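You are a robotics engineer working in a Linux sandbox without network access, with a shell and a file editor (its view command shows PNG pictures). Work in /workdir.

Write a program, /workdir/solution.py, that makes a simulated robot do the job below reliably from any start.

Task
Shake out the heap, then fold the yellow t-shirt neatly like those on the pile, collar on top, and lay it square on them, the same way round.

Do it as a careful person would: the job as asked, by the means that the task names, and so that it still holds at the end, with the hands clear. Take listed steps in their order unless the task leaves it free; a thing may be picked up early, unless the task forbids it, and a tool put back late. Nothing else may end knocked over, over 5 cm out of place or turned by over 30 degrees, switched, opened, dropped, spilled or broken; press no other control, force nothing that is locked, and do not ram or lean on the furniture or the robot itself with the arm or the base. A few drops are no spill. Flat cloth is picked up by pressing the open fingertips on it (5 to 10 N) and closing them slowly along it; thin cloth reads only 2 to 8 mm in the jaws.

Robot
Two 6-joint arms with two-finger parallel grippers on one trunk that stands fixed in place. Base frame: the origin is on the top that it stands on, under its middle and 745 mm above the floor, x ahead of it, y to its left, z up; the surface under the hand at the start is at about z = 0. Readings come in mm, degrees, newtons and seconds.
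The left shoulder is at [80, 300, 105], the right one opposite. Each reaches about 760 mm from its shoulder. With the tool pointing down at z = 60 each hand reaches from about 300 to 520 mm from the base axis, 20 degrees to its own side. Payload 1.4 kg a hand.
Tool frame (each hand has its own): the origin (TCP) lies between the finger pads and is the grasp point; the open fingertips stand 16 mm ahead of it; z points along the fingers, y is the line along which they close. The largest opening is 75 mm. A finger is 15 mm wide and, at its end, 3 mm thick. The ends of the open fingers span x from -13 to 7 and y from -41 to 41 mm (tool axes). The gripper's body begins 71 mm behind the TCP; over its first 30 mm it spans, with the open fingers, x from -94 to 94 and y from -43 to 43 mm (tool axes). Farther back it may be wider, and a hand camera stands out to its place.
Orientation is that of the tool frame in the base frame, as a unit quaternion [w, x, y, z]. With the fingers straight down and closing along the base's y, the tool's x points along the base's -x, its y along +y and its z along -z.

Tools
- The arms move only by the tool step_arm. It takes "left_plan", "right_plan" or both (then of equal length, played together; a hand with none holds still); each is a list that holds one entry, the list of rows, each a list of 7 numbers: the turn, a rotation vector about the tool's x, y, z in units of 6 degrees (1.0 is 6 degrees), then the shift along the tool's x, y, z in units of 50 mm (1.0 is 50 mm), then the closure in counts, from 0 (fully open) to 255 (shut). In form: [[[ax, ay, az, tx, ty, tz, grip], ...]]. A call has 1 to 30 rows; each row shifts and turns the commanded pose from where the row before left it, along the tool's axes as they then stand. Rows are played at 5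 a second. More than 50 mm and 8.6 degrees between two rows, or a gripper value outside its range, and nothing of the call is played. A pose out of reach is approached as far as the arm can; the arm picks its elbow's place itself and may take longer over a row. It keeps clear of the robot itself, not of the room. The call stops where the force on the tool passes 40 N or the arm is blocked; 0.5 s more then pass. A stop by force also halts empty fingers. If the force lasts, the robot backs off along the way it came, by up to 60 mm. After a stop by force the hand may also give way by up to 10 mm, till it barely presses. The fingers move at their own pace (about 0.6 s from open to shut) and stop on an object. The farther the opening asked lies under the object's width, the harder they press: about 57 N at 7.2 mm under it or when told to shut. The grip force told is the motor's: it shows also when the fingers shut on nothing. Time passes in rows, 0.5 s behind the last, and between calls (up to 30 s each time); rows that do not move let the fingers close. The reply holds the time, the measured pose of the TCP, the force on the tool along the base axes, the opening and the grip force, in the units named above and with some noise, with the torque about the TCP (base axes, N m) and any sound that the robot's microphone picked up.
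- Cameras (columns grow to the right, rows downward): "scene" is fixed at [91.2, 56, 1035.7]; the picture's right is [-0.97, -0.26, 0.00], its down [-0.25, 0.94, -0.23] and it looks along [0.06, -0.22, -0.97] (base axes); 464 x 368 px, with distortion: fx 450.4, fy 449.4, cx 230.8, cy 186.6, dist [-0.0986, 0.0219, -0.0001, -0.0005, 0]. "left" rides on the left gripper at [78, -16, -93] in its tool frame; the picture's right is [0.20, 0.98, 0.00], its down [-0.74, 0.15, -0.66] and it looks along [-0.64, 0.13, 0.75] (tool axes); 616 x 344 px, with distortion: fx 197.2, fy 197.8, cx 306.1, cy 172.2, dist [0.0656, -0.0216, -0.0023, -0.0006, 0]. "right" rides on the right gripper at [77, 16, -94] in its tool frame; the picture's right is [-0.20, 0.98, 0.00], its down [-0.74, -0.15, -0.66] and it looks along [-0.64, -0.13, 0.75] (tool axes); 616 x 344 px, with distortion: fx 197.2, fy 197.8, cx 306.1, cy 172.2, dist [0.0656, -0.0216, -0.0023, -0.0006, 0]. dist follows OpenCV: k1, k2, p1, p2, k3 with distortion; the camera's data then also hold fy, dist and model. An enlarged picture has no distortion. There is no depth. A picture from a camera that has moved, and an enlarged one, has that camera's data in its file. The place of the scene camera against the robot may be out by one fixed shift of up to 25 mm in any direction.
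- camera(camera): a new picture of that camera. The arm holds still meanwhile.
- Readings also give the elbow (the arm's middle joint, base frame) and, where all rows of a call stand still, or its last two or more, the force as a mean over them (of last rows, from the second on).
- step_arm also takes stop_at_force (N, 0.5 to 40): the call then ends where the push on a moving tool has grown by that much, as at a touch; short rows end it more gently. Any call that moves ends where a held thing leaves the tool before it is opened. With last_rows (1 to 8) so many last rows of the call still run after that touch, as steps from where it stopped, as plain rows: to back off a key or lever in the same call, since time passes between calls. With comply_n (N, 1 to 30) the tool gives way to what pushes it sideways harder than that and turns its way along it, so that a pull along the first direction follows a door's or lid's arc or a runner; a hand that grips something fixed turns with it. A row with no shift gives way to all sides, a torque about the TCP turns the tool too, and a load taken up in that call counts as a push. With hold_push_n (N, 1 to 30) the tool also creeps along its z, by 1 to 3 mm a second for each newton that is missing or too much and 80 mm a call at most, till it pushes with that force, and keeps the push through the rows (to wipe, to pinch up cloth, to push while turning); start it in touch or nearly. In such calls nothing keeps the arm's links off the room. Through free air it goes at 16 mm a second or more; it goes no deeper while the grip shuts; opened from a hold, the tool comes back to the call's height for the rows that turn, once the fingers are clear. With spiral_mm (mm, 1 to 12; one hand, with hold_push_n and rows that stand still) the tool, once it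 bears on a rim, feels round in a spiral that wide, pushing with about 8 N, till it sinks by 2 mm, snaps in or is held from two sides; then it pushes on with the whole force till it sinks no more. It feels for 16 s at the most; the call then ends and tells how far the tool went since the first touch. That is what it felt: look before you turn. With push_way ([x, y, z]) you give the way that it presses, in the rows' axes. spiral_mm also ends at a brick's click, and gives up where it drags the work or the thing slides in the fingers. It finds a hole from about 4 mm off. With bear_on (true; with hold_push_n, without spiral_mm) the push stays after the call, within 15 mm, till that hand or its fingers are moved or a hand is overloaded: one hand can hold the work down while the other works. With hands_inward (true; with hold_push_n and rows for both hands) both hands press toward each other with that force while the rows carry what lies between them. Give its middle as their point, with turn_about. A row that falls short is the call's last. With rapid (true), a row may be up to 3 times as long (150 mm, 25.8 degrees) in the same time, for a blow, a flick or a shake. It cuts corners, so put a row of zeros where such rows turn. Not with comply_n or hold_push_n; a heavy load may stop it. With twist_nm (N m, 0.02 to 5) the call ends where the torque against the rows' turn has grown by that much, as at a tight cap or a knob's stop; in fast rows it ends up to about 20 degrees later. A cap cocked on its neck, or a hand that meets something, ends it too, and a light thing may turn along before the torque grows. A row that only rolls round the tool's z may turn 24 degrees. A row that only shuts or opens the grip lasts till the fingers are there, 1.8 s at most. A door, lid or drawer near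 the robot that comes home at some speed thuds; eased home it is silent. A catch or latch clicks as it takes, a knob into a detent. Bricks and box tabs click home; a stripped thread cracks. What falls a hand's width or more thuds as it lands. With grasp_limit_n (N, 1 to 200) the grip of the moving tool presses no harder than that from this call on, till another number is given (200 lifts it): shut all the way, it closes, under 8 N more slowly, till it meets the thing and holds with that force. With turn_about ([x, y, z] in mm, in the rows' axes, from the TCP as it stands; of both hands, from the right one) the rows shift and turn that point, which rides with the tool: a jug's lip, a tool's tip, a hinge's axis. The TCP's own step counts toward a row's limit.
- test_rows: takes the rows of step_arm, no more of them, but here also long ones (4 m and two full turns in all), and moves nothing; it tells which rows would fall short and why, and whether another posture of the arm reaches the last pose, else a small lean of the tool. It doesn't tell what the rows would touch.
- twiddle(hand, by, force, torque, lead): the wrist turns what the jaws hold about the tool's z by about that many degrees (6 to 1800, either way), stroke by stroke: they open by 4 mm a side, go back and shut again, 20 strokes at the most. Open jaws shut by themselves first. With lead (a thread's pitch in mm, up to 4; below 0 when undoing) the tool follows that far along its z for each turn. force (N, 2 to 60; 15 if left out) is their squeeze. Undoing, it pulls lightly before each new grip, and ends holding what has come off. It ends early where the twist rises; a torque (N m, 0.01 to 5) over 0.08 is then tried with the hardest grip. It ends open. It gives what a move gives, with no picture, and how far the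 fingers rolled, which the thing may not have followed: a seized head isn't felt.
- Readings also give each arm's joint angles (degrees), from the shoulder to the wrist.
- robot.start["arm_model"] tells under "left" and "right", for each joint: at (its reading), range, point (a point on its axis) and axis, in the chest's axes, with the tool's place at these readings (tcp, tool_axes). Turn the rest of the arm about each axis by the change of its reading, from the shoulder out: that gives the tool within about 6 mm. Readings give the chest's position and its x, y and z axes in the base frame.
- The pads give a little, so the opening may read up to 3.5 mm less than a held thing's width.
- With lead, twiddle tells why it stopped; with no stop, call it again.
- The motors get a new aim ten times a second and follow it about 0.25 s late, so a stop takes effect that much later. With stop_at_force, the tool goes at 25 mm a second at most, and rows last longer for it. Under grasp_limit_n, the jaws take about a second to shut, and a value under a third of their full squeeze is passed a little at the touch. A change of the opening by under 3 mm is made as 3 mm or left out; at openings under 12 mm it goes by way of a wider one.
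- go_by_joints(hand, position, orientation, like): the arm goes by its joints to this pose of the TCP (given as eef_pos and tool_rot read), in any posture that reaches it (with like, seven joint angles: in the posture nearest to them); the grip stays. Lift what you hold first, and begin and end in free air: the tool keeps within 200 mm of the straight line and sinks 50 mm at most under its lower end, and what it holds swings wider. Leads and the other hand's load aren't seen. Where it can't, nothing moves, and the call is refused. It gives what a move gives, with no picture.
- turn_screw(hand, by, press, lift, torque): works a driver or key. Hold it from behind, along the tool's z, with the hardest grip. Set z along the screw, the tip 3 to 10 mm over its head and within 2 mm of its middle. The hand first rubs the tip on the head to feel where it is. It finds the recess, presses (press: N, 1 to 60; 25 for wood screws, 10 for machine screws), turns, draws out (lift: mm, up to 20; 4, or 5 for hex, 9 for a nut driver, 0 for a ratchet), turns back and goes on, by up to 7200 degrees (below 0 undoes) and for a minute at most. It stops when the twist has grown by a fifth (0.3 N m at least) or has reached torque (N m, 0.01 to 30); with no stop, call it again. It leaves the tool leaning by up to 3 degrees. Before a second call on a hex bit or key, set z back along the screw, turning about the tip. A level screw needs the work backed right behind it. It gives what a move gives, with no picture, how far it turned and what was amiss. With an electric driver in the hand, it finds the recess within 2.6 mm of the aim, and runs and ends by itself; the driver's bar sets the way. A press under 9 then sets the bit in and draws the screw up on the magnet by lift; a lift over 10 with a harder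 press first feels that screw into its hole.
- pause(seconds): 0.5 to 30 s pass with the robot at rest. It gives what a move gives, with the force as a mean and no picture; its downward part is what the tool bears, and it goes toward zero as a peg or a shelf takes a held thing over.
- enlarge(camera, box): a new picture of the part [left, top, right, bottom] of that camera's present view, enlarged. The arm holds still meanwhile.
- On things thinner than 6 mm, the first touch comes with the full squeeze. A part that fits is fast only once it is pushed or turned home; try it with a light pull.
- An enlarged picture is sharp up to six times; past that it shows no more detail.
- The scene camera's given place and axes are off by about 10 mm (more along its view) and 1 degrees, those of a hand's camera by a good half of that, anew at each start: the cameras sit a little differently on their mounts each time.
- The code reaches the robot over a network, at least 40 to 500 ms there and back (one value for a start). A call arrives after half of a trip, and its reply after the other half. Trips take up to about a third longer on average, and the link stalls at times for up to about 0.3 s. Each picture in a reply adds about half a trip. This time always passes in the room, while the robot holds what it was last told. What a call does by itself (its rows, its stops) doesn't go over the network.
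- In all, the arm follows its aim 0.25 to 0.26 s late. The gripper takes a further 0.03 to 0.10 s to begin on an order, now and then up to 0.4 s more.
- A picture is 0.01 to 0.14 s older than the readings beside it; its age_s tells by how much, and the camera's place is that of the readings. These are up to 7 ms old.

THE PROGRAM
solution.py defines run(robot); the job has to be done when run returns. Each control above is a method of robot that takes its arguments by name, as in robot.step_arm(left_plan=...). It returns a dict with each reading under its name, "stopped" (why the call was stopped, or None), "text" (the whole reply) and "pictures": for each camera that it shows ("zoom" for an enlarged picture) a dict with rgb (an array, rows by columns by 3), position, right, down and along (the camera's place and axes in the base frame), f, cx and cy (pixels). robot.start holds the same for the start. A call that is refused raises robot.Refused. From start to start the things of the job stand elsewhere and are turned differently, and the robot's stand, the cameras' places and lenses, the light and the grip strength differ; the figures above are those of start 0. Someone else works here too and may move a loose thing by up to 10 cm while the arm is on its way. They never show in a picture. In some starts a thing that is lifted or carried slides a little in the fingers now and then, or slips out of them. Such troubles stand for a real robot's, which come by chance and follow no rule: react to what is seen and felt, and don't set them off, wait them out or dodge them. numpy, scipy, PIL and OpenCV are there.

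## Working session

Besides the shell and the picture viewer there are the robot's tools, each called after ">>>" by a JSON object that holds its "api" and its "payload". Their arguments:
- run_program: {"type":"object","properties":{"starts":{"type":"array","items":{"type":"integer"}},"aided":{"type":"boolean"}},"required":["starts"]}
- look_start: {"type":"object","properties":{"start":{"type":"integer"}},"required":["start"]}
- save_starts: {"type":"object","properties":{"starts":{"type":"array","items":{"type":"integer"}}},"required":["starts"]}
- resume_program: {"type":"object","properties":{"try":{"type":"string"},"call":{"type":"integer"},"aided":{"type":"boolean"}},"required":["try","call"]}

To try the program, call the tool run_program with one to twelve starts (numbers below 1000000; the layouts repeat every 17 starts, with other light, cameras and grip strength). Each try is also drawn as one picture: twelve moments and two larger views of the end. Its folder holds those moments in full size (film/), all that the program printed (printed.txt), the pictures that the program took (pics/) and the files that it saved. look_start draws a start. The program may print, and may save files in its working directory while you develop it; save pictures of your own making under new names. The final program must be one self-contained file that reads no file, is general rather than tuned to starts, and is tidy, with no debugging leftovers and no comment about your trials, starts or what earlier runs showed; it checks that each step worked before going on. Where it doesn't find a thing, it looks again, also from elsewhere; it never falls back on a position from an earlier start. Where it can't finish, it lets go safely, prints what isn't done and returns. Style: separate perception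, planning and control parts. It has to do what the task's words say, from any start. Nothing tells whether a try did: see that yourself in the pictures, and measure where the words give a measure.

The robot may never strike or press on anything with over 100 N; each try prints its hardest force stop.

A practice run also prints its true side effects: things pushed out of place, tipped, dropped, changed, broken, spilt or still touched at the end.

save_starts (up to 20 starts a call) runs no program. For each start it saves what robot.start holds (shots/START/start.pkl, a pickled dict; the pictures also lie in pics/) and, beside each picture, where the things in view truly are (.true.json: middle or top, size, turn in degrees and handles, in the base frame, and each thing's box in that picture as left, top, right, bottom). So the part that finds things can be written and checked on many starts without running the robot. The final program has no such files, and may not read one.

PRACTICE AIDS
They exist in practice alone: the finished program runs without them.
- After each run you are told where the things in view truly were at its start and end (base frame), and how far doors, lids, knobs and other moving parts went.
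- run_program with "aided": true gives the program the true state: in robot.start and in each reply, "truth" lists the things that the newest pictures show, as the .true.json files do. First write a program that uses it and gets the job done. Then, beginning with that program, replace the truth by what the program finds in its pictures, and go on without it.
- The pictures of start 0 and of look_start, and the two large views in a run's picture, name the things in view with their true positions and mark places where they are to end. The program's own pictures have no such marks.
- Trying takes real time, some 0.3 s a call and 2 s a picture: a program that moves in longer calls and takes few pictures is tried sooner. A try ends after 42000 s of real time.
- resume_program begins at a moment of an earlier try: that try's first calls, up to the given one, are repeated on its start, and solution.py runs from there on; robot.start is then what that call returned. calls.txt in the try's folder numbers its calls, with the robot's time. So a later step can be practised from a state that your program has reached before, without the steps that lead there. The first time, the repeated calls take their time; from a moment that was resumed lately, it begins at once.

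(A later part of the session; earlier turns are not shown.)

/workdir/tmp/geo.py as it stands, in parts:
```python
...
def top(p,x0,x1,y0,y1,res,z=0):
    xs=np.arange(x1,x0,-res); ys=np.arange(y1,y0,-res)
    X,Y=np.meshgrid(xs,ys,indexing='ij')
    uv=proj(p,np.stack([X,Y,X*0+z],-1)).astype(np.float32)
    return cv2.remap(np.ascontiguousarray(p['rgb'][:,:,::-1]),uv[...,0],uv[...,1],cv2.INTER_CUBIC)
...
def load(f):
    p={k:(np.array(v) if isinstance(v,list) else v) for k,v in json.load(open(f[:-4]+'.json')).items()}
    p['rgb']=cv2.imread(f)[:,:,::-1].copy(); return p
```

View /workdir/tmp/a.png

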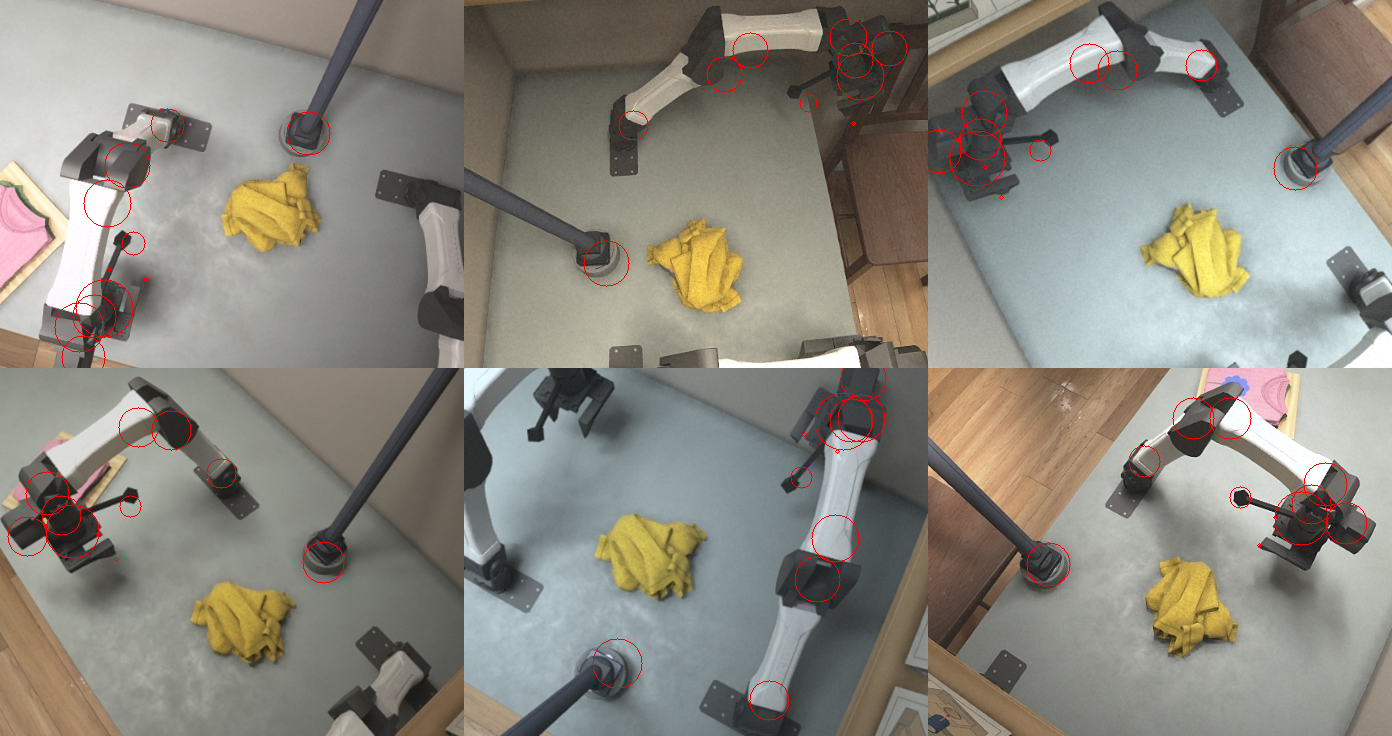

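```bash
cd /workdir; cat > src/a_head.py <<'E'
"""Shake out a heaped t-shirt, fold it, and lay it on the pile of folded shirts.

Lengths are in mm and angles in degrees, in the robot's base frame.
"""
import cv2
import numpy as np
from scipy import ndimage
from scipy.optimize import least_squares
from scipy.spatial import cKDTree
from scipy.spatial.transform import Rotation

SIDE = {"left": 1.0, "right": -1.0}
OTHER = {"left": "right", "right": "left"}


class Setback(Exception):
    """A step did not have the effect that it should have had."""


def unit(v):
    v = np.asarray(v, float)
    return v / max(np.linalg.norm(v), 1e-9)


def direction(angle):
    return np.array([np.cos(np.radians(angle)), np.sin(np.radians(angle))])


def bearing(v):
    return float(np.degrees(np.arctan2(v[1], v[0])))


def wrap(angle, period=360.0):
    return (angle + period / 2) % period - period / 2


def turned(points, angle):
    c, s = direction(angle)
    return np.asarray(points, float) @ np.array([[c, s], [-s, c]])
E
cat > src/c_reach.py <<'E'
from a_head import *
# =============================================================================
# Planning: the arms' reach and paths
# =============================================================================
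# A pose is (x, y, z, spin, lean_x, lean_y): the tool points down, is spun about the
# vertical, and is then leant so that the fingers point towards (lean_x, lean_y).

UPPER_ARM, FOREARM, FOREARM_OFFSET, WRIST_LINK = 264.0, 245.0, 60.0, 74.0
TOOL_LENGTH, TOOL_OFFSET, FINGERTIP = 166.3, 44.0, 16.0
LEAN_STEP = 6.0
LEANS = np.stack(np.meshgrid(*[np.arange(-120.0, 121.0, LEAN_STEP)] * 2, indexing="ij"), -1)


def foot(hand):
    return np.array([60.0, 300.0 * SIDE[hand]])


def pose(xy, z, spin, tilt=0.0):
    """A pose whose fingers close along a level line, tilted about that line."""
    return np.array([xy[0], xy[1], z, spin, *(tilt * direction(spin))])


def tool_axes(poses):
    poses = np.asarray(poses, float)
    flat = poses.reshape(-1, 6)
    spin = np.radians(flat[:, 3])
    down = np.zeros((len(flat), 3, 3))
    down[:, 0, 0], down[:, 1, 0] = -np.cos(spin), -np.sin(spin)
    down[:, 0, 1], down[:, 1, 1] = -np.sin(spin), np.cos(spin)
    down[:, 2, 2] = -1.0
    lean = Rotation.from_rotvec(np.c_[flat[:, 5], -flat[:, 4], np.zeros(len(flat))], degrees=True)
    return (lean.as_matrix() @ down).reshape(poses.shape[:-1] + (3, 3))


def pose_from_axes(position, axes, near_spin):
    lean = unit(axes[:2, 2]) * np.degrees(np.arccos(np.clip(-axes[2, 2], -1, 1)))
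    down = Rotation.from_rotvec([-lean[1], lean[0], 0.0], degrees=True).as_matrix() @ axes
    return np.array([*position, near_spin + wrap(bearing(-down[:2, 0]) - near_spin), *lean])


def posture(hand, poses):
    """Inverse kinematics: the room left to the joint limits, and balls that cover the arm."""
    axes, tcp = tool_axes(poses), poses[..., :3]
    x, y, z = axes[..., 0], axes[..., 1], axes[..., 2]
    wrist = tcp - TOOL_OFFSET * x - TOOL_LENGTH * z
    base = np.array([*foot(hand), 105.0])
    rel = wrist - base
    swing = np.arctan2(rel[..., 1], rel[..., 0])
    out = np.stack([np.cos(swing), np.sin(swing), np.zeros_like(swing)], -1)
    across = np.stack([-out[..., 1], out[..., 0], out[..., 2]], -1)

    def dot(a, b):
        return np.einsum("...i,...i", a, b)

    def ray(angle):
        return np.sin(angle)[..., None] * out + np.cos(angle)[..., None] * np.array([0.0, 0.0, 1.0])

    yaw = np.arcsin(np.clip(dot(z, across), -1, 1))
    pitch = np.arctan2(-z[..., 2], dot(z, out))
    radius = np.hypot(rel[..., 0], rel[..., 1])
    r, h = radius - 20.0 - WRIST_LINK * np.cos(pitch), rel[..., 2] + WRIST_LINK * np.sin(pitch)
    span, fore = np.hypot(r, h), np.hypot(FOREARM, FOREARM_OFFSET)
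    bend = np.arccos(np.clip((span**2 - UPPER_ARM**2 - fore**2) / (2 * UPPER_ARM * fore), -1, 1))
    shoulder = np.arctan2(r, h) - np.arctan2(fore * np.sin(bend), UPPER_ARM + fore * np.cos(bend))
    elbow = bend + np.arctan2(FOREARM_OFFSET, FOREARM)
    nod = pitch - shoulder - elbow + np.pi / 2
    back = ray(pitch)
    roll = np.arctan2(dot(y, back), -dot(x, back))
    deg = np.degrees
    room = np.minimum.reduce([
        140 - abs(deg(swing)), deg(shoulder) + 60, 170 - deg(elbow), 85.5 - abs(deg(nod)), 78 - abs(deg(yaw)),
        115 - abs(deg(roll)), (UPPER_ARM + fore - 5 - span) / 2, (radius - 70) / 4])
    joint = base + 20.0 * out + UPPER_ARM * ray(shoulder)
    along = ray(shoulder + elbow)
    bar = joint + FOREARM_OFFSET * ray(shoulder + elbow - np.pi / 2)
    balls = np.stack([joint, bar + 30 * along, bar + 140 * along, bar + FOREARM * along, wrist + 65 * back, wrist,
                      tcp - TOOL_OFFSET * x - 100 * z, tcp + 78 * x - 16 * SIDE[hand] * y - 93 * z,
                      tcp - 20 * x - 45 * z, (base + joint) / 2], -2)
    return room, balls


BALL_RADII = np.array([50.0, 48.0, 40.0, 45.0, 40.0, 40.0, 56.0, 20.0, 34.0, 40.0])


class Cell:
    """The space that the arms keep to: off the wall ahead, the mast, and whatever lines the sides."""
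    FRONT, BACK, FLANK = 625.0, -170.0, 425.0
    EAVES, HEADROOM = 245.0, (400.0, 390.0, 372.0, 360.0, 360.0, 360.0, 345.0, 380.0, 370.0, 400.0)

    def __init__(self):
        self.open_side = 0.0

    def clearance(self, balls):
        x, y, z = balls[..., 0], balls[..., 1], balls[..., 2]
        aside = np.where(y * self.open_side > 0, 0.0, abs(y)) + BALL_RADII
        gaps = [self.FRONT - x - BALL_RADII, x - BALL_RADII - self.BACK, self.FLANK - aside,
                np.maximum(self.EAVES - aside, np.array(self.HEADROOM) - z),
                np.hypot(x, y) - BALL_RADII - 40.0, z - BALL_RADII + 8.0]
        return np.minimum.reduce(gaps).min(-1)

    def strain(self, hand, poses, other=None):
        """0 where a pose is comfortable, 1 at the edge of what is allowed, and more beyond it."""
        room, balls = posture(hand, poses)
        gap = self.clearance(balls)
        if other is not None:
            centres, radii = other
            square = ((balls**2).sum(-1)[..., None] + (centres**2).sum(-1)[..., None, :]
                      - 2 * balls @ np.swapaxes(centres, -1, -2))
            between = np.sqrt(np.maximum(square, 0)) - BALL_RADII[:, None] - radii
            gap = np.minimum(gap, between.min((-1, -2)) - 8.0)
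        return np.maximum(np.maximum(1 - room / 6.0, 1 - gap / 12.0), 0.0)

    def lean_path(self, hand, path, firm, other=None):
        """Leans the tool along a path as little as is needed; `firm` marks poses to be kept as they are."""
        if self.strain(hand, path, other).max() < 0.6:
            return path
        shape = LEANS.shape[:2]
        effort = (LEANS**2).sum(-1) / 900.0
        steps = [(i, j) for i in range(-2, 3) for j in range(-2, 3) if i * i + j * j <= 5]
        total, trace = np.zeros(shape), []
        for k, p in enumerate(path):
            trial = np.broadcast_to(p, shape + (6,)).copy()
            trial[..., 4:] += LEANS
            usable = (np.linalg.norm(trial[..., 4:], axis=-1) < 118) & (ndimage.minimum_filter(total, 5) < 1e8)
            usable &= trial[..., 4:] @ unit(p[:2] - foot(hand)) > -45
            if firm[k]:
                usable = effort == 0
            strain = self.strain(hand, trial[usable], None if other is None else (other[0][k], other[1]))
            cost = np.full(shape, 1e9)
            cost[usable] = effort[usable] + 12 * strain**2 + 200 * np.maximum(strain - 0.9, 0)
            padded = np.pad(total, 2, constant_values=1e12)
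            options = np.stack([padded[2 + i:2 + i + shape[0], 2 + j:2 + j + shape[1]] + 0.5 * (i * i + j * j)
                                for i, j in steps])
            trace.append(options.argmin(0))
            total = cost + options.min(0)
        node, leans = np.unravel_index(total.argmin(), shape), []
        for came in trace[::-1]:
            leans.append(LEANS[node])
            node = tuple(np.add(node, steps[came[node]]))
        rough = path.copy()
        rough[:, 4:] += leans[::-1]
        smooth = path.copy()
        smooth[:, 4:] += ndimage.convolve1d(np.array(leans[::-1]), [0.25, 0.5, 0.25], axis=0, mode="nearest")
        fine = (self.strain(hand, smooth, other) < np.maximum(self.strain(hand, rough, other), 0.9)) & ~firm
        return np.where(fine[:, None], smooth, rough)

    def obstacle(self, hand, poses):
        return posture(hand, poses)[1], BALL_RADII

    def plan(self, now, keys, pace, firm_keys=(), turn_pace=12.0):
        """Paths, one pose a row, through each moving hand's key poses, and their worst strain."""
        keys = {hand: np.vstack([now[hand], *way]) for hand, way in keys.items()}
        rows = np.ones(len(next(iter(keys.values()))) - 1)
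        for way in keys.values():
            step = np.diff(way, axis=0)
            rows = np.maximum.reduce([rows, np.linalg.norm(step[:, :3], axis=1) / pace,
                                      np.linalg.norm(step[:, 3:], axis=1) / turn_pace])
        marks = np.r_[0, np.cumsum(np.ceil(rows - 1e-6))].astype(int)
        ticks = np.arange(marks[-1] + 1)
        firm = np.isin(ticks, [0, *marks[1:][list(firm_keys)]])
        paths = {hand: np.tile(now[hand], (len(ticks), 1)) for hand in SIDE}
        for hand, way in keys.items():
            paths[hand] = np.stack([np.interp(ticks, marks, column) for column in way.T], 1)
        order = sorted(keys, key=lambda hand: SIDE[hand] * self.open_side)
        for hand in order:
            other = paths[OTHER[hand]]
            first_of_two = len(order) == 2 and hand == order[0]
            obstacle = (other[:, None, :3], np.array([45.0])) if first_of_two else self.obstacle(OTHER[hand], other)
            paths[hand] = self.lean_path(hand, paths[hand], firm, obstacle)
        if len(order) == 2:
            paths[order[0]] = self.lean_path(order[0], paths[order[0]], firm, self.obstacle(order[1], paths[order[1]]))
        worst = 0.0
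        for hand in keys:
            strain = self.strain(hand, paths[hand], self.obstacle(OTHER[hand], paths[OTHER[hand]]))
            eased = np.flatnonzero(strain <= 1.0)
            worst = max(worst, strain[eased[0] if len(eased) else -1:].max(), strain.max() - strain[0])
        return {hand: paths[hand] for hand in keys}, worst
E
cat > tmp/k.py <<'E'
import sys,time; sys.path.insert(0,'src')
from c_reach import *
np.set_printoptions(precision=0,suppress=True,linewidth=200)
c=Cell(); c.open_side=1
L=LEANS.reshape(-1,2)
for lim in (90,112):
  Ls=L[np.linalg.norm(L,axis=1)<=lim]
  for spin in (0,-45,-90):
    print('lim',lim,'spin',spin)
    for y in (-200,-140,-80,0):
        s=f'y={y}: '
        for x in (130,200,300,400,500,580):
            best=None
            for z in range(560,0,-20):
                P=np.c_[np.tile([x,y,z,-spin],(len(Ls),1)),Ls]
                st=c.strain('right',P)
                if st.min()<0.9: best=(z,Ls[st.argmin()]);break
            s+=f' x{x}:{best[0] if best else None}{best[1] if best else ""}'
        print(s)
E
python3 tmp/k.py
```

```text
lim 90 spin 0
y=-200:  x130:140[ 6. 36.] x200:220[48. 60.] x300:260[54. 72.] x400:280[84.  0.] x500:300[ 48. -48.] x580:420[ 72. -54.]
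y=-140:  x130:220[ 6. 72.] x200:260[18. 78.] x300:260[42. 78.] x400:300[84. 24.] x500:380[ 66. -48.] x580:380[ 72. -54.]
y=-80:  x130:280[-18.  78.] x200:280[ 0. 90.] x300:260[42. 78.] x400:320[ 66. -36.] x500:420[ 78. -42.] x580:400[ 84. -24.]
y=0:  x130:320[-30.  84.] x200:320[ 0. 90.] x300:320[ 72. -12.] x400:440[ 84. -18.] x500:420[84. -6.] x580:420[60. 66.]
lim 90 spin -45
y=-200:  x130:140[ 0. 42.] x200:200[36. 66.] x300:240[54. 72.] x400:300[90.  0.] x500:300[ 48. -54.] x580:420[ 72. -48.]
y=-140:  x130:200[ 0. 72.] x200:240[18. 78.] x300:240[30. 84.] x400:320[ 60. -42.] x500:440[ 72. -48.] x580:440[ 84. -30.]
y=-80:  x130:260[-18.  84.] x200:260[ 0. 90.] x300:240[30. 84.] x400:400[ 72. -30.] x500:460[ 84. -30.] x580:400[ 84. -18.]
y=0:  x130:300[-30.  84.] x200:300[ 0. 90.] x300:400[78. -6.] x400:500[90.  0.] x500:440[90.  0.] x580:420[54. 72.]
lim 90 spin -90
y=-200:  x130:120[-6. 36.] x200:180[24. 60.] x300:240[42. 78.] x400:320[84. 18.] x500:400[ 54. -54.] x580:420[ 66. -48.]
y=-140:  x130:180[-6. 66.] x200:200[ 6. 72.] x300:240[30. 84.] x400:320[78. 42.] x500:480[ 72. -48.] x580:440[ 78. -36.]
y=-80:  x130:220[-30.  72.] x200:240[ 0. 90.] x300:260[ 72. -24.] x400:480[ 78. -30.] x500:480[ 84. -30.] x580:440[84. -6.]
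y=0:  x130:260[-36.  78.] x200:260[-12.  84.] x300:440[78.  0.] x400:520[90.  0.] x500:480[90.  0.] x580:440[84. 30.]
lim 112 spin 0
y=-200:  x130:140[ 6. 36.] x200:220[48. 60.] x300:340[72. 84.] x400:380[108. -12.] x500:520[ 72. -78.] x580:520[ 90. -66.]
y=-140:  x130:220[ 6. 72.] x200:320[30. 96.] x300:340[54. 96.] x400:380[108.  24.] x500:540[ 90. -66.] x580:500[ 96. -48.]
y=-80:  x130:300[-18.  90.] x200:340[ 24. 108.] x300:340[ 42. 102.] x400:560[ 96. -48.] x500:540[102. -42.] x580:520[108. -24.]
y=0:  x130:320[-30.  84.] x200:420[ 18. 108.] x300:560[108. -24.] x400:560[108. -24.] x500:540[108.  -6.] x580:500[108.  12.]
lim 112 spin -45
y=-200:  x130:140[ 0. 42.] x200:200[36. 66.] x300:340[ 96. -30.] x400:400[108.   6.] x500:340[ 96. -54.] x580:520[ 90. -60.]
y=-140:  x130:200[ 0. 72.] x200:300[ 30. 102.] x300:360[108.  -6.] x400:400[102.  42.] x500:520[ 84. -54.] x580:520[102. -36.]
y=-80:  x130:340[-18. 108.] x200:320[  6. 108.] x300:340[108.  18.] x400:400[ 96. -36.] x500:560[108. -24.] x580:520[108. -12.]
y=0:  x130:380[-30. 102.] x200:400[  6. 108.] x300:560[108.  -6.] x400:560[108. -18.] x500:540[108.  12.] x580:500[108.  24.]
lim 112 spin -90
y=-200:  x130:120[-6. 36.] x200:180[24. 60.] x300:340[54. 96.] x400:420[108.  18.] x500:400[ 54. -54.] x580:420[ 66. -48.]
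y=-140:  x130:180[-6. 66.] x200:200[ 6. 72.] x300:320[ 42. 102.] x400:400[96. 54.] x500:480[ 72. -48.] x580:440[ 78. -36.]
y=-80:  x130:340[-24. 108.] x200:320[ -6. 108.] x300:340[108.  24.] x400:480[ 78. -30.] x500:520[ 90. -24.] x580:540[108.  -6.]
y=0:  x130:360[-42. 102.] x200:380[-12. 108.] x300:440[78.  0.] x400:560[102.   0.] x500:560[108.  18.] x580:520[102.  36.]
```

```bash
cd /workdir; cat > tmp/m.py <<'E'
from geo import *
p=load('runs/003_start10/pics/015_zoom.png')
p['position']=p['position']+[-12,-6,0]
im=top(p,100,380,-110,170,0.35,z=15)
def px(q): return int((170-q[1])/0.35),int((380-q[0])/0.35)
for q in [[170.0, 49.0, 2.0], [199.0, -38.0, 2.0], [230.0, -65.0, 1.0], [188.0, 114.0, 1.0],[333,12]]: cv2.circle(im,px(q),5,(0,0,255),-1)
for q in [[141.0, 109.0, 13.0], [219.0, -79.0, 11.0], [350.0, -15.0, 8.0], [236.0, 132.0, 38.0],[233,32]]: cv2.circle(im,px(q),5,(255,0,0),-1)
for x in range(100,400,50): cv2.putText(im,str(x),(0,px((x,0))[1]),0,0.5,(0,0,0)); cv2.line(im,(0,px((x,0))[1]),(30,px((x,0))[1]),(0,0,0))
for y in range(-100,200,50): cv2.putText(im,str(y),(px((0,y))[0],15),0,0.5,(0,0,0)); cv2.line(im,(px((0,y))[0],0),(px((0,y))[0],30),(0,0,0))
cv2.imwrite('tmp/a.png',im)
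E
python3 tmp/m.py
```

```text
(no output)
```

View /workdir/tmp/a.png

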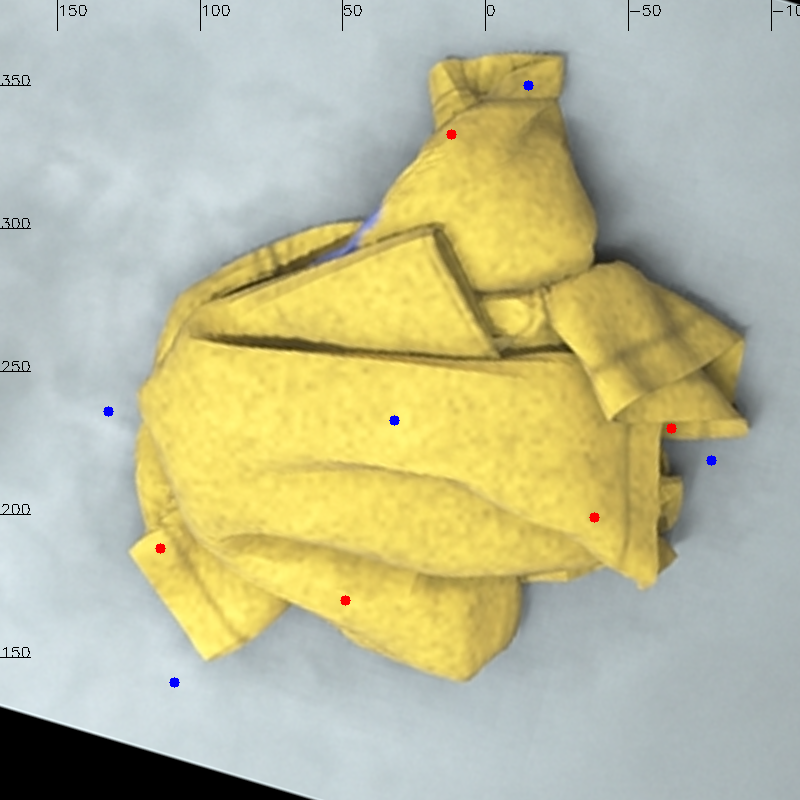

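```bash
cd /workdir; cat > src/e_arms.py <<'E'
from c_reach import *
# =============================================================================
# Control: the arms
# =============================================================================

OPEN = 75.0


class Arms:
    """Keeps the commanded poses of both hands and plays planned paths."""

    def __init__(self, robot):
        self.robot = robot
        self.cell = Cell()
        self.reading = robot.start
        self.now = {hand: self.measured(hand, 0.0) for hand in SIDE}
        self.opening = {hand: OPEN for hand in SIDE}

    def measured(self, hand, near_spin=None):
        axes = Rotation.from_quat(self.reading[hand + "_tool_rot"], scalar_first=True).as_matrix()
        return pose_from_axes(self.reading[hand + "_eef_pos"], axes, self.now[hand][3] if near_spin is None else near_spin)

    def gap(self, hand):
        return self.reading[hand + "_finger_gap"]

    def force(self, hand):
        return np.array(self.reading[hand + "_contact_force"])

    def move(self, keys, pace=60.0, firm=(), opening=None, turn_pace=16.0, **options):
        """Moves the hands through their key poses, `pace` mm a row."""
        paths, strain = self.cell.plan(self.now, keys, pace, firm, turn_pace)
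        if strain > 1.3:
            paths, strain = self.cell.plan(self.now, keys, pace / 2, firm, turn_pace / 2)
        if strain > 1.3:
            raise Setback(f"no clear path for the {' and '.join(keys)} hand")
        return self.play(paths, opening, **options)

    def play(self, paths, opening=None, **options):
        """Plays paths that begin at the present poses; `opening` gives a hand one opening, or one a row."""
        count = len(next(iter(paths.values()))) - 1
        cuts = np.ones(count)
        for path in paths.values():
            turns = Rotation.from_matrix(tool_axes(path))
            cuts = np.maximum(cuts, np.ceil(np.degrees((turns[:-1].inv() * turns[1:]).magnitude()) / 24.0))
        ticks = np.interp(np.arange(cuts.sum() + 1), np.r_[0, np.cumsum(cuts)], np.arange(count + 1))
        rows = {}
        for hand, path in paths.items():
            path = np.stack([np.interp(ticks, np.arange(count + 1), column) for column in path.T], 1)
            turns = Rotation.from_matrix(tool_axes(path))
            gaps = np.broadcast_to((opening or {}).get(hand, self.opening[hand]), count)[ticks[:-1].astype(int)]
            rows[hand] = np.c_[(turns[:-1].inv() * turns[1:]).as_rotvec(degrees=True) / 6.0,
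                               turns[:-1].inv().apply(np.diff(path[:, :3], axis=0)) / 50.0,
                               np.round(255 * (1 - np.clip(gaps / OPEN, 0, 1)))]
            self.now[hand], self.opening[hand] = path[-1], float(gaps[-1])
        stacked = np.vstack(list(rows.values()))
        if np.linalg.norm(stacked[:, :3], axis=1).max() > 1.42 or np.linalg.norm(stacked[:, 3:6], axis=1).max() > 0.99:
            options["rapid"] = True
        for first in range(0, len(ticks) - 1, 30):
            plans = {hand + "_plan": [part[first:first + 30].tolist()] for hand, part in rows.items()}
            self.reading = self.robot.step_arm(**plans, **options)
            if self.reading["stopped"]:
                for hand in paths:
                    self.now[hand] = self.measured(hand)
                break
        return self.reading["stopped"]

    def grip(self, opening, rows=3, **options):
        """Takes the fingers to new openings at an even pace."""
        paths = {hand: np.tile(self.now[hand], (rows + 1, 1)) for hand in opening}
        return self.play(paths, {hand: np.linspace(self.opening[hand], gap, rows + 1)[1:] for hand, gap in opening.items()},
                         **options)
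E
cat > src/dev.py <<'E'
import os,time,json,pickle,sys,traceback
import numpy as np
np.set_printoptions(precision=1,suppress=True,linewidth=220)
def start_no():
    import re
    return int(re.search(r'start(\d+)',os.getcwd()).group(1))
class Log:
    """wraps robot: logs every call to log.txt"""
    def __init__(s,robot):
        s._r=robot; s.start=robot.start; s.Refused=robot.Refused; s.t0=time.time(); s.n=0; s.f=open('log.txt','w'); s.truth=robot.start.get('truth'); s.recs=open('recs.pkl','wb')
    def note(s,*a):
        print('#',*a,file=s.f,flush=True)
    def __getattr__(s,name):
        fn=getattr(s._r,name)
        def call(**kw):
            r=fn(**kw); s.n+=1
            o=f"{s.n} {name} real={time.time()-s.t0:.0f} t={r.get('time_s')} "+' '.join(f'{k}={len(v[0]) if k.endswith("plan") else v}' for k,v in kw.items())
            for h in ('left','right'):
                if h+'_plan' in kw:
                    o+=f" | {h[0]} {np.round(r[h+'_eef_pos'],1).tolist()} F={np.round(r[h+'_contact_force']).astype(int).tolist()} gap={r[h+'_finger_gap']}"
            if r.get('stopped'): o+=' STOP '+r['stopped']
            ex=[l for l in r['text'].split('\n') if not l.startswith(('left','right','chest','time_s','taken','stopped')) and 'times' not in l]
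            if ex: o+=' TEXT '+'; '.join(ex)
            if r.get('truth') and r.get('pictures'):
                s.truth=r['truth']
                for t in r['truth']:
                    if 'yellow' in t['name']: o+=f" TRUE own={np.array(t['own_corners']).astype(int).tolist()} neck={np.array(t['neck']).astype(int).tolist()} open={t['lies_open']} top={t['top_z']}"
            print(o,file=s.f,flush=True)
            pickle.dump((s.n,name,kw,{k:v for k,v in r.items() if k!='pictures'}),s.recs); s.recs.flush()
            return r
        return call
    def shirt(s):
        return [t for t in s.truth if 'yellow' in t['name']][0]
def guarded(fn):
    def run(robot):
        r=Log(robot)
        try: fn(r)
        except Exception: r.note(traceback.format_exc())
        print(' '*2500)
    return run
E
cat > solution.py <<'E'
import sys; sys.path.insert(0,'/workdir/src')
from e_arms import *
from dev import *
@guarded
def run(robot):
    s=start_no(); A=Arms(robot); g=1 if s%17 in (3,4,6,7,9,10,14,16) else -1; A.cell.open_side=g
    free='left' if g>0 else 'right'; tight=OTHER[free]
    t=robot.shirt(); c=np.array(t['centre'][:2]); a=bearing(np.array(t['neck'][:2])-c)+11.3
    W=lambda p: c+turned(np.array(p)-[233,32],a)
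    G={'A':(W([172,96]),35+a,14),'B':(W([257,-62]),20+a,14),'N':(W([345,-5]),90+a,14),'T':(W([285,22]),70+a,48),'H':(W([200,-52]),0+a,25)}
    def best(h,k):
        p,cl,z=G[k]; cands=[]
        for d in (0,-15,15,-30,30):
            for fl in (0,180):
                hd=bearing(p-foot(h)); sp=hd+wrap(cl+d+90+fl-hd)
                for ti in range(-40,41,10):
                    P=pose(p,z,sp,ti); st=A.cell.strain(h,np.array([P,P+[0,0,70,0,0,0]])).max()
                    cands.append((st*5+abs(d)/30+abs(ti)/80+abs(sp-hd)/90-0.02*np.clip(P[4:]@unit(c-p),-30,20),tuple(P)))
        return np.array(min(cands)[1])
    def park(h): return pose([440,SIDE[h]*310],150,0,55)
    def snap():
        robot.camera(camera='scene')
    up=np.array([0,0,1,0,0,0.])
    var={10:'AB',4:'AB',3:'AB',1:'AB',15:'AB',5:'AB',6:'A',7:'N',9:'T',16:'B',8:'H',14:'AN'}[s]
    robot.note(var)
    if len(var)==2:
        ks=sorted(var,key=lambda k:-G[k][0][1]); P={h:best(h,k) for h,k in zip(('left','right'),ks)}
    else:
        A.move({tight:[park(tight)]}); P={free:best(free,var)}
    robot.note(P)
    A.move({h:[p+80*up] for h,p in P.items()},opening={h:65 for h in P})
    for h in P: robot.camera(camera=h)
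    A.move({h:[p+15*up,p] for h,p in P.items()},pace=35,firm=[1])
    A.grip({h:0 for h in P},rows=4)
    if len(var)==2:
        y0=g*40
        def at(x,w,z): return {h:[np.array([x,y0+SIDE[h]*w/2,z,P[h][3]-wrap(a,180),np.interp(z,[0,350],[10,80]),-SIDE[h]*np.interp(z,[0,350],[15,0])])] for h in P}
        def cat(*ks): return {h:sum((k[h] for k in ks),[]) for h in P}
        A.move(cat(at(330,220,170),at(440,300,340))); snap()
        w=300
        for i in range(7):
            w+=30; A.move(at(440,w,340))
            pull=A.force('right')[1]-A.force('left')[1]; short=w-(A.measured('left')[1]-A.measured('right')[1]); robot.note(w,pull,short)
            if pull>12 or short>10: break
        snap(); robot.camera(camera=free)
        w-=25
        if s in (10,4,1,15):
            A.move(cat(at(440,w,250),at(440,w,360),at(440,w,250),at(440,w,360)),pace=140,turn_pace=30); snap()
        A.move(cat(at(540,w,360),at(480,w,220),at(300,w,90),at(150,w,35)),pace=60 if s in(10,1,3) else 110,turn_pace=22)
    else:
        h=free; sp=P[h][3]; hd=bearing(P[h][:2]-foot(h))
        def at(x,y,z):
            d=unit(np.array([x,y])-foot(h)); return np.array([x,y,z,sp+bearing(d)-hd,*(d*np.interp(z,[0,480],[10,85]))])
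        A.move({h:[at(380,g*50,520)]}); snap()
        A.move({tight:[pose([400,-g*220],190,g*70,50)]}); robot.camera(camera=tight)
        A.move({h:[at(380,g*50,400),at(380,g*50,520)]*2},pace=140,turn_pace=30); robot.camera(camera=tight)
        A.move({tight:[park(tight)],h:[at(340,-g*130,480)]})
        A.move({h:[at(340,-g*80,300),at(340,g*150,100),at(340,g*300,40)]})
    A.grip({h:60 for h in P},rows=2)
    A.move({h:[A.now[h]+70*up,park(h)] for h in P},pace=80)
    snap(); robot.pause(seconds=1); robot.pause(seconds=1)
    robot.enlarge(camera='scene',box=[60,40,404,328])
E
cat > tmp/fake.py <<'E'
import sys,os,pickle,json,time,importlib.util,numpy as np
from scipy.spatial.transform import Rotation
class Fake:
    class Refused(Exception): pass
    def __init__(s,n):
        s.start=pickle.load(open(f'/workdir/shots/{n%17}/start.pkl','rb')); s.start['truth']=json.load(open(f'/workdir/shots/{n%17}/pics/000_scene.true.json'))['things']; s.r=dict(s.start); s.r['text']=''
    def step_arm(s,rapid=False,**kw):
        s.r=dict(s.r); s.r['pictures']={}
        for h in ('left','right'):
            if h+'_plan' not in kw: continue
            p=np.array(s.r[h+'_eef_pos']);R=Rotation.from_quat(s.r[h+'_tool_rot'],scalar_first=True); rows=np.array(kw[h+'_plan'][0]); assert len(rows)<=30
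            for w in rows:
                assert np.linalg.norm(w[:3])*6<=8.6*(3 if rapid else 1) and np.linalg.norm(w[3:6])<=(3 if rapid else 1),w
                p=p+R.apply(w[3:6]*50);R=R*Rotation.from_rotvec(w[:3]*6,degrees=True)
            s.r[h+'_eef_pos']=p.tolist();s.r[h+'_tool_rot']=R.as_quat(scalar_first=True).tolist();s.r[h+'_finger_gap']=max(4,round(75*(1-w[6]/255),1))
            s.r[h+'_contact_force']=[0,0,max(0,3*(-(p+R.apply([0,0,16]))[2]))]
        s.r['time_s']=round(s.r['time_s']+0.6+0.2*len(rows),1); return s.r
    def pause(s,seconds): return s.r
    def camera(s,camera): return dict(text='',stopped=None,truth=s.start['truth'],pictures={camera:s.start['pictures'][camera]})
    def enlarge(s,camera,box): return dict(text='',stopped=None,truth=s.start['truth'],pictures={'zoom':s.start['pictures'][camera]})
if __name__=='__main__':
    sp=importlib.util.spec_from_file_location('sol','/workdir/solution.py');m=importlib.util.module_from_spec(sp);sp.loader.exec_module(m)
    for n in map(int,sys.argv[1:]):
        d=f'/workdir/tmp/f_start{n}';os.makedirs(d,exist_ok=True);os.chdir(d);f=Fake(n);t=time.time()
        so=sys.stdout;sys.stdout=open('out.txt','w');m.run(f);sys.stdout=so
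        L=open('log.txt').read(); print(n,'sim',f.r['time_s'],'cpu',round(time.time()-t,1),[l.strip()[:110] for l in L.strip().split('\n') if 'solution.py' in l or 'Error' in l or 'Setback:' in l])
E
python3 tmp/fake.py 10 4 3 1 15 5 6 7 9 16 8 14
```

```text
10 sim 2.2 cpu 0.1 ['File "/workdir/solution.py", line 33, in run', 'a_head.Setback: no clear path for the left and right hand']
4 sim 2.4 cpu 0.1 ['File "/workdir/solution.py", line 33, in run', 'a_head.Setback: no clear path for the left and right hand']
3 sim 14.4 cpu 0.2 ['File "/workdir/solution.py", line 42, in run', 'a_head.Setback: no clear path for the left and right hand']
1 sim 13.6 cpu 0.2 ['File "/workdir/solution.py", line 42, in run', 'a_head.Setback: no clear path for the left and right hand']
15 sim 24.4 cpu 0.3 []
5 sim 23.2 cpu 0.3 []
6 sim 18.8 cpu 0.1 []
7 sim 18.6 cpu 0.1 []
9 sim 19.2 cpu 0.1 []
16 sim 18.8 cpu 0.1 []
8 sim 19.2 cpu 0.1 []
14 sim 10.4 cpu 0.2 ['File "/workdir/solution.py", line 42, in run', 'a_head.Setback: no clear path for the left and right hand']
```

```bash
cd /workdir; python3 - <<'E'
s=open('solution.py').read()
s=s.replace("        return np.array(min(cands)[1])\n","        return sorted(cands)[:40]\n")
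s=s.replace("P={h:best(h,k) for h,k in zip(('left','right'),ks)}","""cl,cr=best('left',ks[0]),best('right',ks[1]); o=[]
        for c1,p1 in cl:
            st=A.cell.strain('right',np.array([q for _,q in cr]),A.cell.obstacle('left',np.array(p1)))
            o+=[(c1+c2+5*x,p1,p2) for (c2,p2),x in zip(cr,st)]
        P=dict(zip(('left','right'),map(np.array,min(o)[1:])))""")
s=s.replace("P={free:best(free,var)}","P={free:np.array(best(free,var)[0][1])}")
s=s.replace("y0=g*40","y0=g*70").replace("range(7)","range(6)")
s=s.replace("            w+=30; A.move(at(440,w,340))\n","            try: A.move(at(440,w+35,340))\n            except Setback: break\n            w+=35\n")
open('solution.py','w').write(s)
E
python3 tmp/fake.py 10 4 3 1 15 5 6 7 9 16 8 14; cut -c1-200 tmp/f_start10/log.txt | grep -v camera
```

```text
10 sim 17.0 cpu 0.5 ['File "/workdir/solution.py", line 55, in run', 'a_head.Setback: no clear path for the left and right hand']
4 sim 17.4 cpu 0.5 ['File "/workdir/solution.py", line 55, in run', 'a_head.Setback: no clear path for the left and right hand']
3 sim 18.8 cpu 0.3 []
1 sim 17.2 cpu 0.5 ['File "/workdir/solution.py", line 55, in run', 'a_head.Setback: no clear path for the left and right hand']
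15 sim 5.6 cpu 0.2 ['File "/workdir/solution.py", line 43, in run', 'a_head.Setback: no clear path for the left and right hand']
5 sim 15.6 cpu 0.4 ['File "/workdir/solution.py", line 55, in run', 'a_head.Setback: no clear path for the left and right hand']
6 sim 18.8 cpu 0.1 []
7 sim 18.6 cpu 0.1 []
9 sim 19.2 cpu 0.1 []
16 sim 18.8 cpu 0.1 []
8 sim 19.2 cpu 0.1 []
14 sim 15.4 cpu 0.3 ['File "/workdir/solution.py", line 66, in run', 'a_head.Setback: no clear path for the left and right hand']
# AB
# {'left': array([172. ,  96. ,  14. , -55. ,  17.2, -24.6]), 'right': array([257., -62.,  14.,  95.,  -0.,   0.])}
1 step_arm real=0 t=2.0 left_plan=7 right_plan=7 rapid=True | l [172.0, 96.0, 94.0] F=[0, 0, 0] gap=65.0 | r [257.0, -62.0, 94.0] F=[0, 0, 0] gap=65.0 TEXT 
4 step_arm real=0 t=3.2 left_plan=3 right_plan=3 | l [172.0, 96.0, 14.0] F=[0, 0, 0] gap=65.0 | r [257.0, -62.0, 14.0] F=[0, 0, 6] gap=65.0 TEXT 
5 step_arm real=0 t=4.6 left_plan=4 right_plan=4 | l [172.0, 96.0, 14.0] F=[0, 0, 0] gap=4 | r [257.0, -62.0, 14.0] F=[0, 0, 6] gap=4 TEXT 
6 step_arm real=0 t=6.8 left_plan=8 right_plan=8 rapid=True | l [440.0, 220.0, 340.0] F=[0, 0, 0] gap=4 | r [440.0, -80.0, 340.0] F=[0, 0, 0] gap=4 TEXT 
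8 step_arm real=0 t=7.8 left_plan=2 right_plan=2 | l [440.0, 237.5, 340.0] F=[0, 0, 0] gap=4 | r [440.0, -97.5, 340.0] F=[0, 0, 0] gap=4 TEXT 
# 335 0 -7.105427357601002e-12
9 step_arm real=0 t=9.0 left_plan=3 right_plan=3 | l [440.0, 255.0, 340.0] F=[0, 0, 0] gap=4 | r [440.0, -115.0, 340.0] F=[0, 0, 0] gap=4 TEXT 
# 370 0 -7.105427357601002e-12
10 step_arm real=0 t=10.2 left_plan=3 right_plan=3 | l [440.0, 272.5, 340.0] F=[0, 0, 0] gap=4 | r [440.0, -132.5, 340.0] F=[0, 0, 0] gap=4 TEXT 
# 405 0 -7.105427357601002e-12
11 step_arm real=0 t=11.4 left_plan=3 right_plan=3 | l [440.0, 290.0, 340.0] F=[0, 0, 0] gap=4 | r [440.0, -150.0, 340.0] F=[0, 0, 0] gap=4 TEXT 
# 440 0 -7.105427357601002e-12
12 step_arm real=0 t=13.2 left_plan=6 right_plan=6 | l [440.0, 307.5, 340.0] F=[0, 0, 0] gap=4 | r [440.0, -167.5, 340.0] F=[0, 0, 0] gap=4 TEXT 
# 475 0 -7.105427357601002e-12
13 step_arm real=0 t=14.6 left_plan=4 right_plan=4 | l [440.0, 325.0, 340.0] F=[0, 0, 0] gap=4 | r [440.0, -185.0, 340.0] F=[0, 0, 0] gap=4 TEXT 
# 510 0 -7.105427357601002e-12
16 step_arm real=0 t=17.0 left_plan=9 right_plan=9 rapid=True | l [440.0, 312.5, 360.0] F=[0, 0, 0] gap=4 | r [440.0, -172.5, 360.0] F=[0, 0, 0] gap=4 TEXT 
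# Traceback (most recent call last):
  File "/workdir/src/dev.py", line 37, in run
    try: fn(r)
         ~~^^^
  File "/workdir/solution.py", line 55, in run
    A.move(cat(at(540,w,360),at(480,w,220),at(300,w,90),at(150,w,35)),pace=60 if s in(10,1,3) else 110,turn_pace=22)
    ~~~~~~^^^^^^^^^^^^^^^^^^^^^^^^^^^^^^^^^^^^^^^^^^^^^^^^^^^^^^^^^^^^^^^^^^^^^^^^^^^^^^^^^^^^^^^^^^^^^^^^^^^^^^^^^^
  File "/workdir/src/e_arms.py", line 35, in move
    raise Setback(f"no clear path for the {' and '.join(keys)} hand")
a_head.Setback: no clear path for the left and right hand
```

```bash
cd /workdir; python3 - <<'E'
s=open('solution.py').read()
s=s.replace("np.array([x,y0+SIDE[h]*w/2,z,","np.array([x,y0*min(1,z/250)+SIDE[h]*w/2,z,")
s=s.replace("at(150,w,35)","at(160,w,35)").replace("at(330,220,170)","at(360,220,150)")
s=s.replace("    A.move({h:[A.now[h]+70*up,park(h)] for h in P},pace=80)","    A.move({h:[A.now[h]+50*up,(A.now[h]+park(h))/2+30*up,park(h)] for h in P},pace=80)")
open('solution.py','w').write(s)
E
python3 tmp/fake.py 10 4 3 1 15 5 6 7 9 16 8 14
```

```text
10 sim 17.0 cpu 0.4 ['File "/workdir/solution.py", line 55, in run', 'a_head.Setback: no clear path for the left and right hand']
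4 sim 17.4 cpu 0.4 ['File "/workdir/solution.py", line 55, in run', 'a_head.Setback: no clear path for the left and right hand']
3 sim 18.4 cpu 0.3 []
1 sim 26.6 cpu 0.5 []
15 sim 22.8 cpu 0.3 []
5 sim 21.4 cpu 0.3 []
6 sim 18.8 cpu 0.1 []
7 sim 18.6 cpu 0.1 []
9 sim 19.4 cpu 0.1 []
16 sim 19.0 cpu 0.1 []
8 sim 19.2 cpu 0.1 []
14 sim 15.4 cpu 0.3 ['File "/workdir/solution.py", line 66, in run', 'a_head.Setback: no clear path for the left and right hand']
```

```bash
cd /workdir; cat > tmp/why.py <<'E'
import sys; sys.path.insert(0,'/workdir/src')
import c_reach,numpy as np
from c_reach import *
old=Cell.plan
def plan(self,now,keys,*a,**k):
    paths,w=old(self,now,keys,*a,**k)
    if w>1.3:
        for h,p in paths.items():
            o=paths.get(OTHER[h],np.tile(now[OTHER[h]],(len(p),1)))
            st=self.strain(h,p,self.obstacle(OTHER[h],o)); room,b=posture(h,p); cl=self.clearance(b)
            for i in np.flatnonzero(st>1.3)[:3]: print(h,i,len(p),p[i].round(),'room',room[i].round(),'clear',cl[i].round(),'st',st[i].round(1),file=sys.stderr)
    return paths,w
Cell.plan=plan
import runpy; runpy.run_path('/workdir/tmp/fake.py',run_name='__main__')
E
python3 tmp/why.py 10 14
```

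```text
10 sim 17.0 cpu 0.4 ['File "/workdir/solution.py", line 55, in run', 'a_head.Setback: no clear path for the left and right hand']
14 sim 15.4 cpu 0.3 ['File "/workdir/solution.py", line 66, in run', 'a_head.Setback: no clear path for the left and right hand']right 1 4 [ 440. -156.  340.   95.   86.  -33.] room -5.0 clear -18.0 st 2.5
right 2 4 [ 440. -162.  340.   95.  106.   -7.] room 1.0 clear -6.0 st 1.5
right 1 14 [ 473. -172.  360.   95.  108.   44.] room 21.0 clear -5.0 st 1.4
right 2 14 [ 507. -172.  360.   95.  112.   36.] room 17.0 clear -5.0 st 1.5
right 2 27 [ 473. -172.  360.   95.  114.   25.] room 18.0 clear -5.0 st 1.4
right 3 4 [ 440. -150.  340.   -0.   54.  -34.] room -4.0 clear -8.0 st 1.7
right 3 5 [ 440. -163.  340.   -0.   57.  -46.] room 2.0 clear -8.0 st 1.7
right 4 5 [ 440. -168.  340.   -0.   58.  -51.] room 2.0 clear -9.0 st 1.8
right 3 8 [ 440. -158.  340.   -0.   60.  -54.] room -2.0 clear 3.0 st 1.3
right 6 8 [ 440. -165.  340.   -0.   59.  -51.] room 1.0 clear -6.0 st 1.5
right 7 8 [ 440. -168.  340.   -0.   60.  -54.] room -1.0 clear -10.0 st 1.8
right 1 8 [ 160. -198.   85.   -0.   11.  -40.] room -3.0 clear -10.0 st 1.8
right 2 13 [ 160. -198.   85.   -0.    5.  -40.] room -4.0 clear -6.0 st 1.6
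right 3 13 [ 188. -209.   92.   -0.   21.  -12.] room 17.0 clear -4.0 st 1.3
```

```bash
cd /workdir; python3 - <<'E'
s=open('solution.py').read()
s=s.replace("340))","290))").replace("w,250)","w,200)").replace("w,360)","w,300)").replace("at(480,w,220)","at(470,w,190)")
s=s.replace("    if len(var)==2:\n        ks=","""    if s in (7,8):
        A.move({free:[pose([380,g*300],250,0,60),pose([400,g*50],280,-g*70,50)]}); robot.camera(camera=free)
        for z in (400,440,480):
            A.move({free:[np.array([400,g*0,z,-g*50+g*90,*(88*direction(-g*50))])]}); robot.camera(camera=free)
        A.move({free:[pose([380,g*250],300,0,60)]})
    if len(var)==2:
        ks=""")
open('solution.py','w').write(s)
E
python3 tmp/fake.py 10 4 3 1 15 5 6 7 9 16 8 14
```

```text
10 sim 23.2 cpu 0.3 []
4 sim 23.0 cpu 0.3 []
3 sim 21.2 cpu 0.3 []
1 sim 23.6 cpu 0.4 []
15 sim 22.2 cpu 0.3 []
5 sim 21.0 cpu 0.3 []
6 sim 18.8 cpu 0.1 []
7 sim 27.0 cpu 0.1 []
9 sim 19.4 cpu 0.1 []
16 sim 19.0 cpu 0.1 []
8 sim 27.4 cpu 0.1 []
14 sim 19.6 cpu 0.3 []
```

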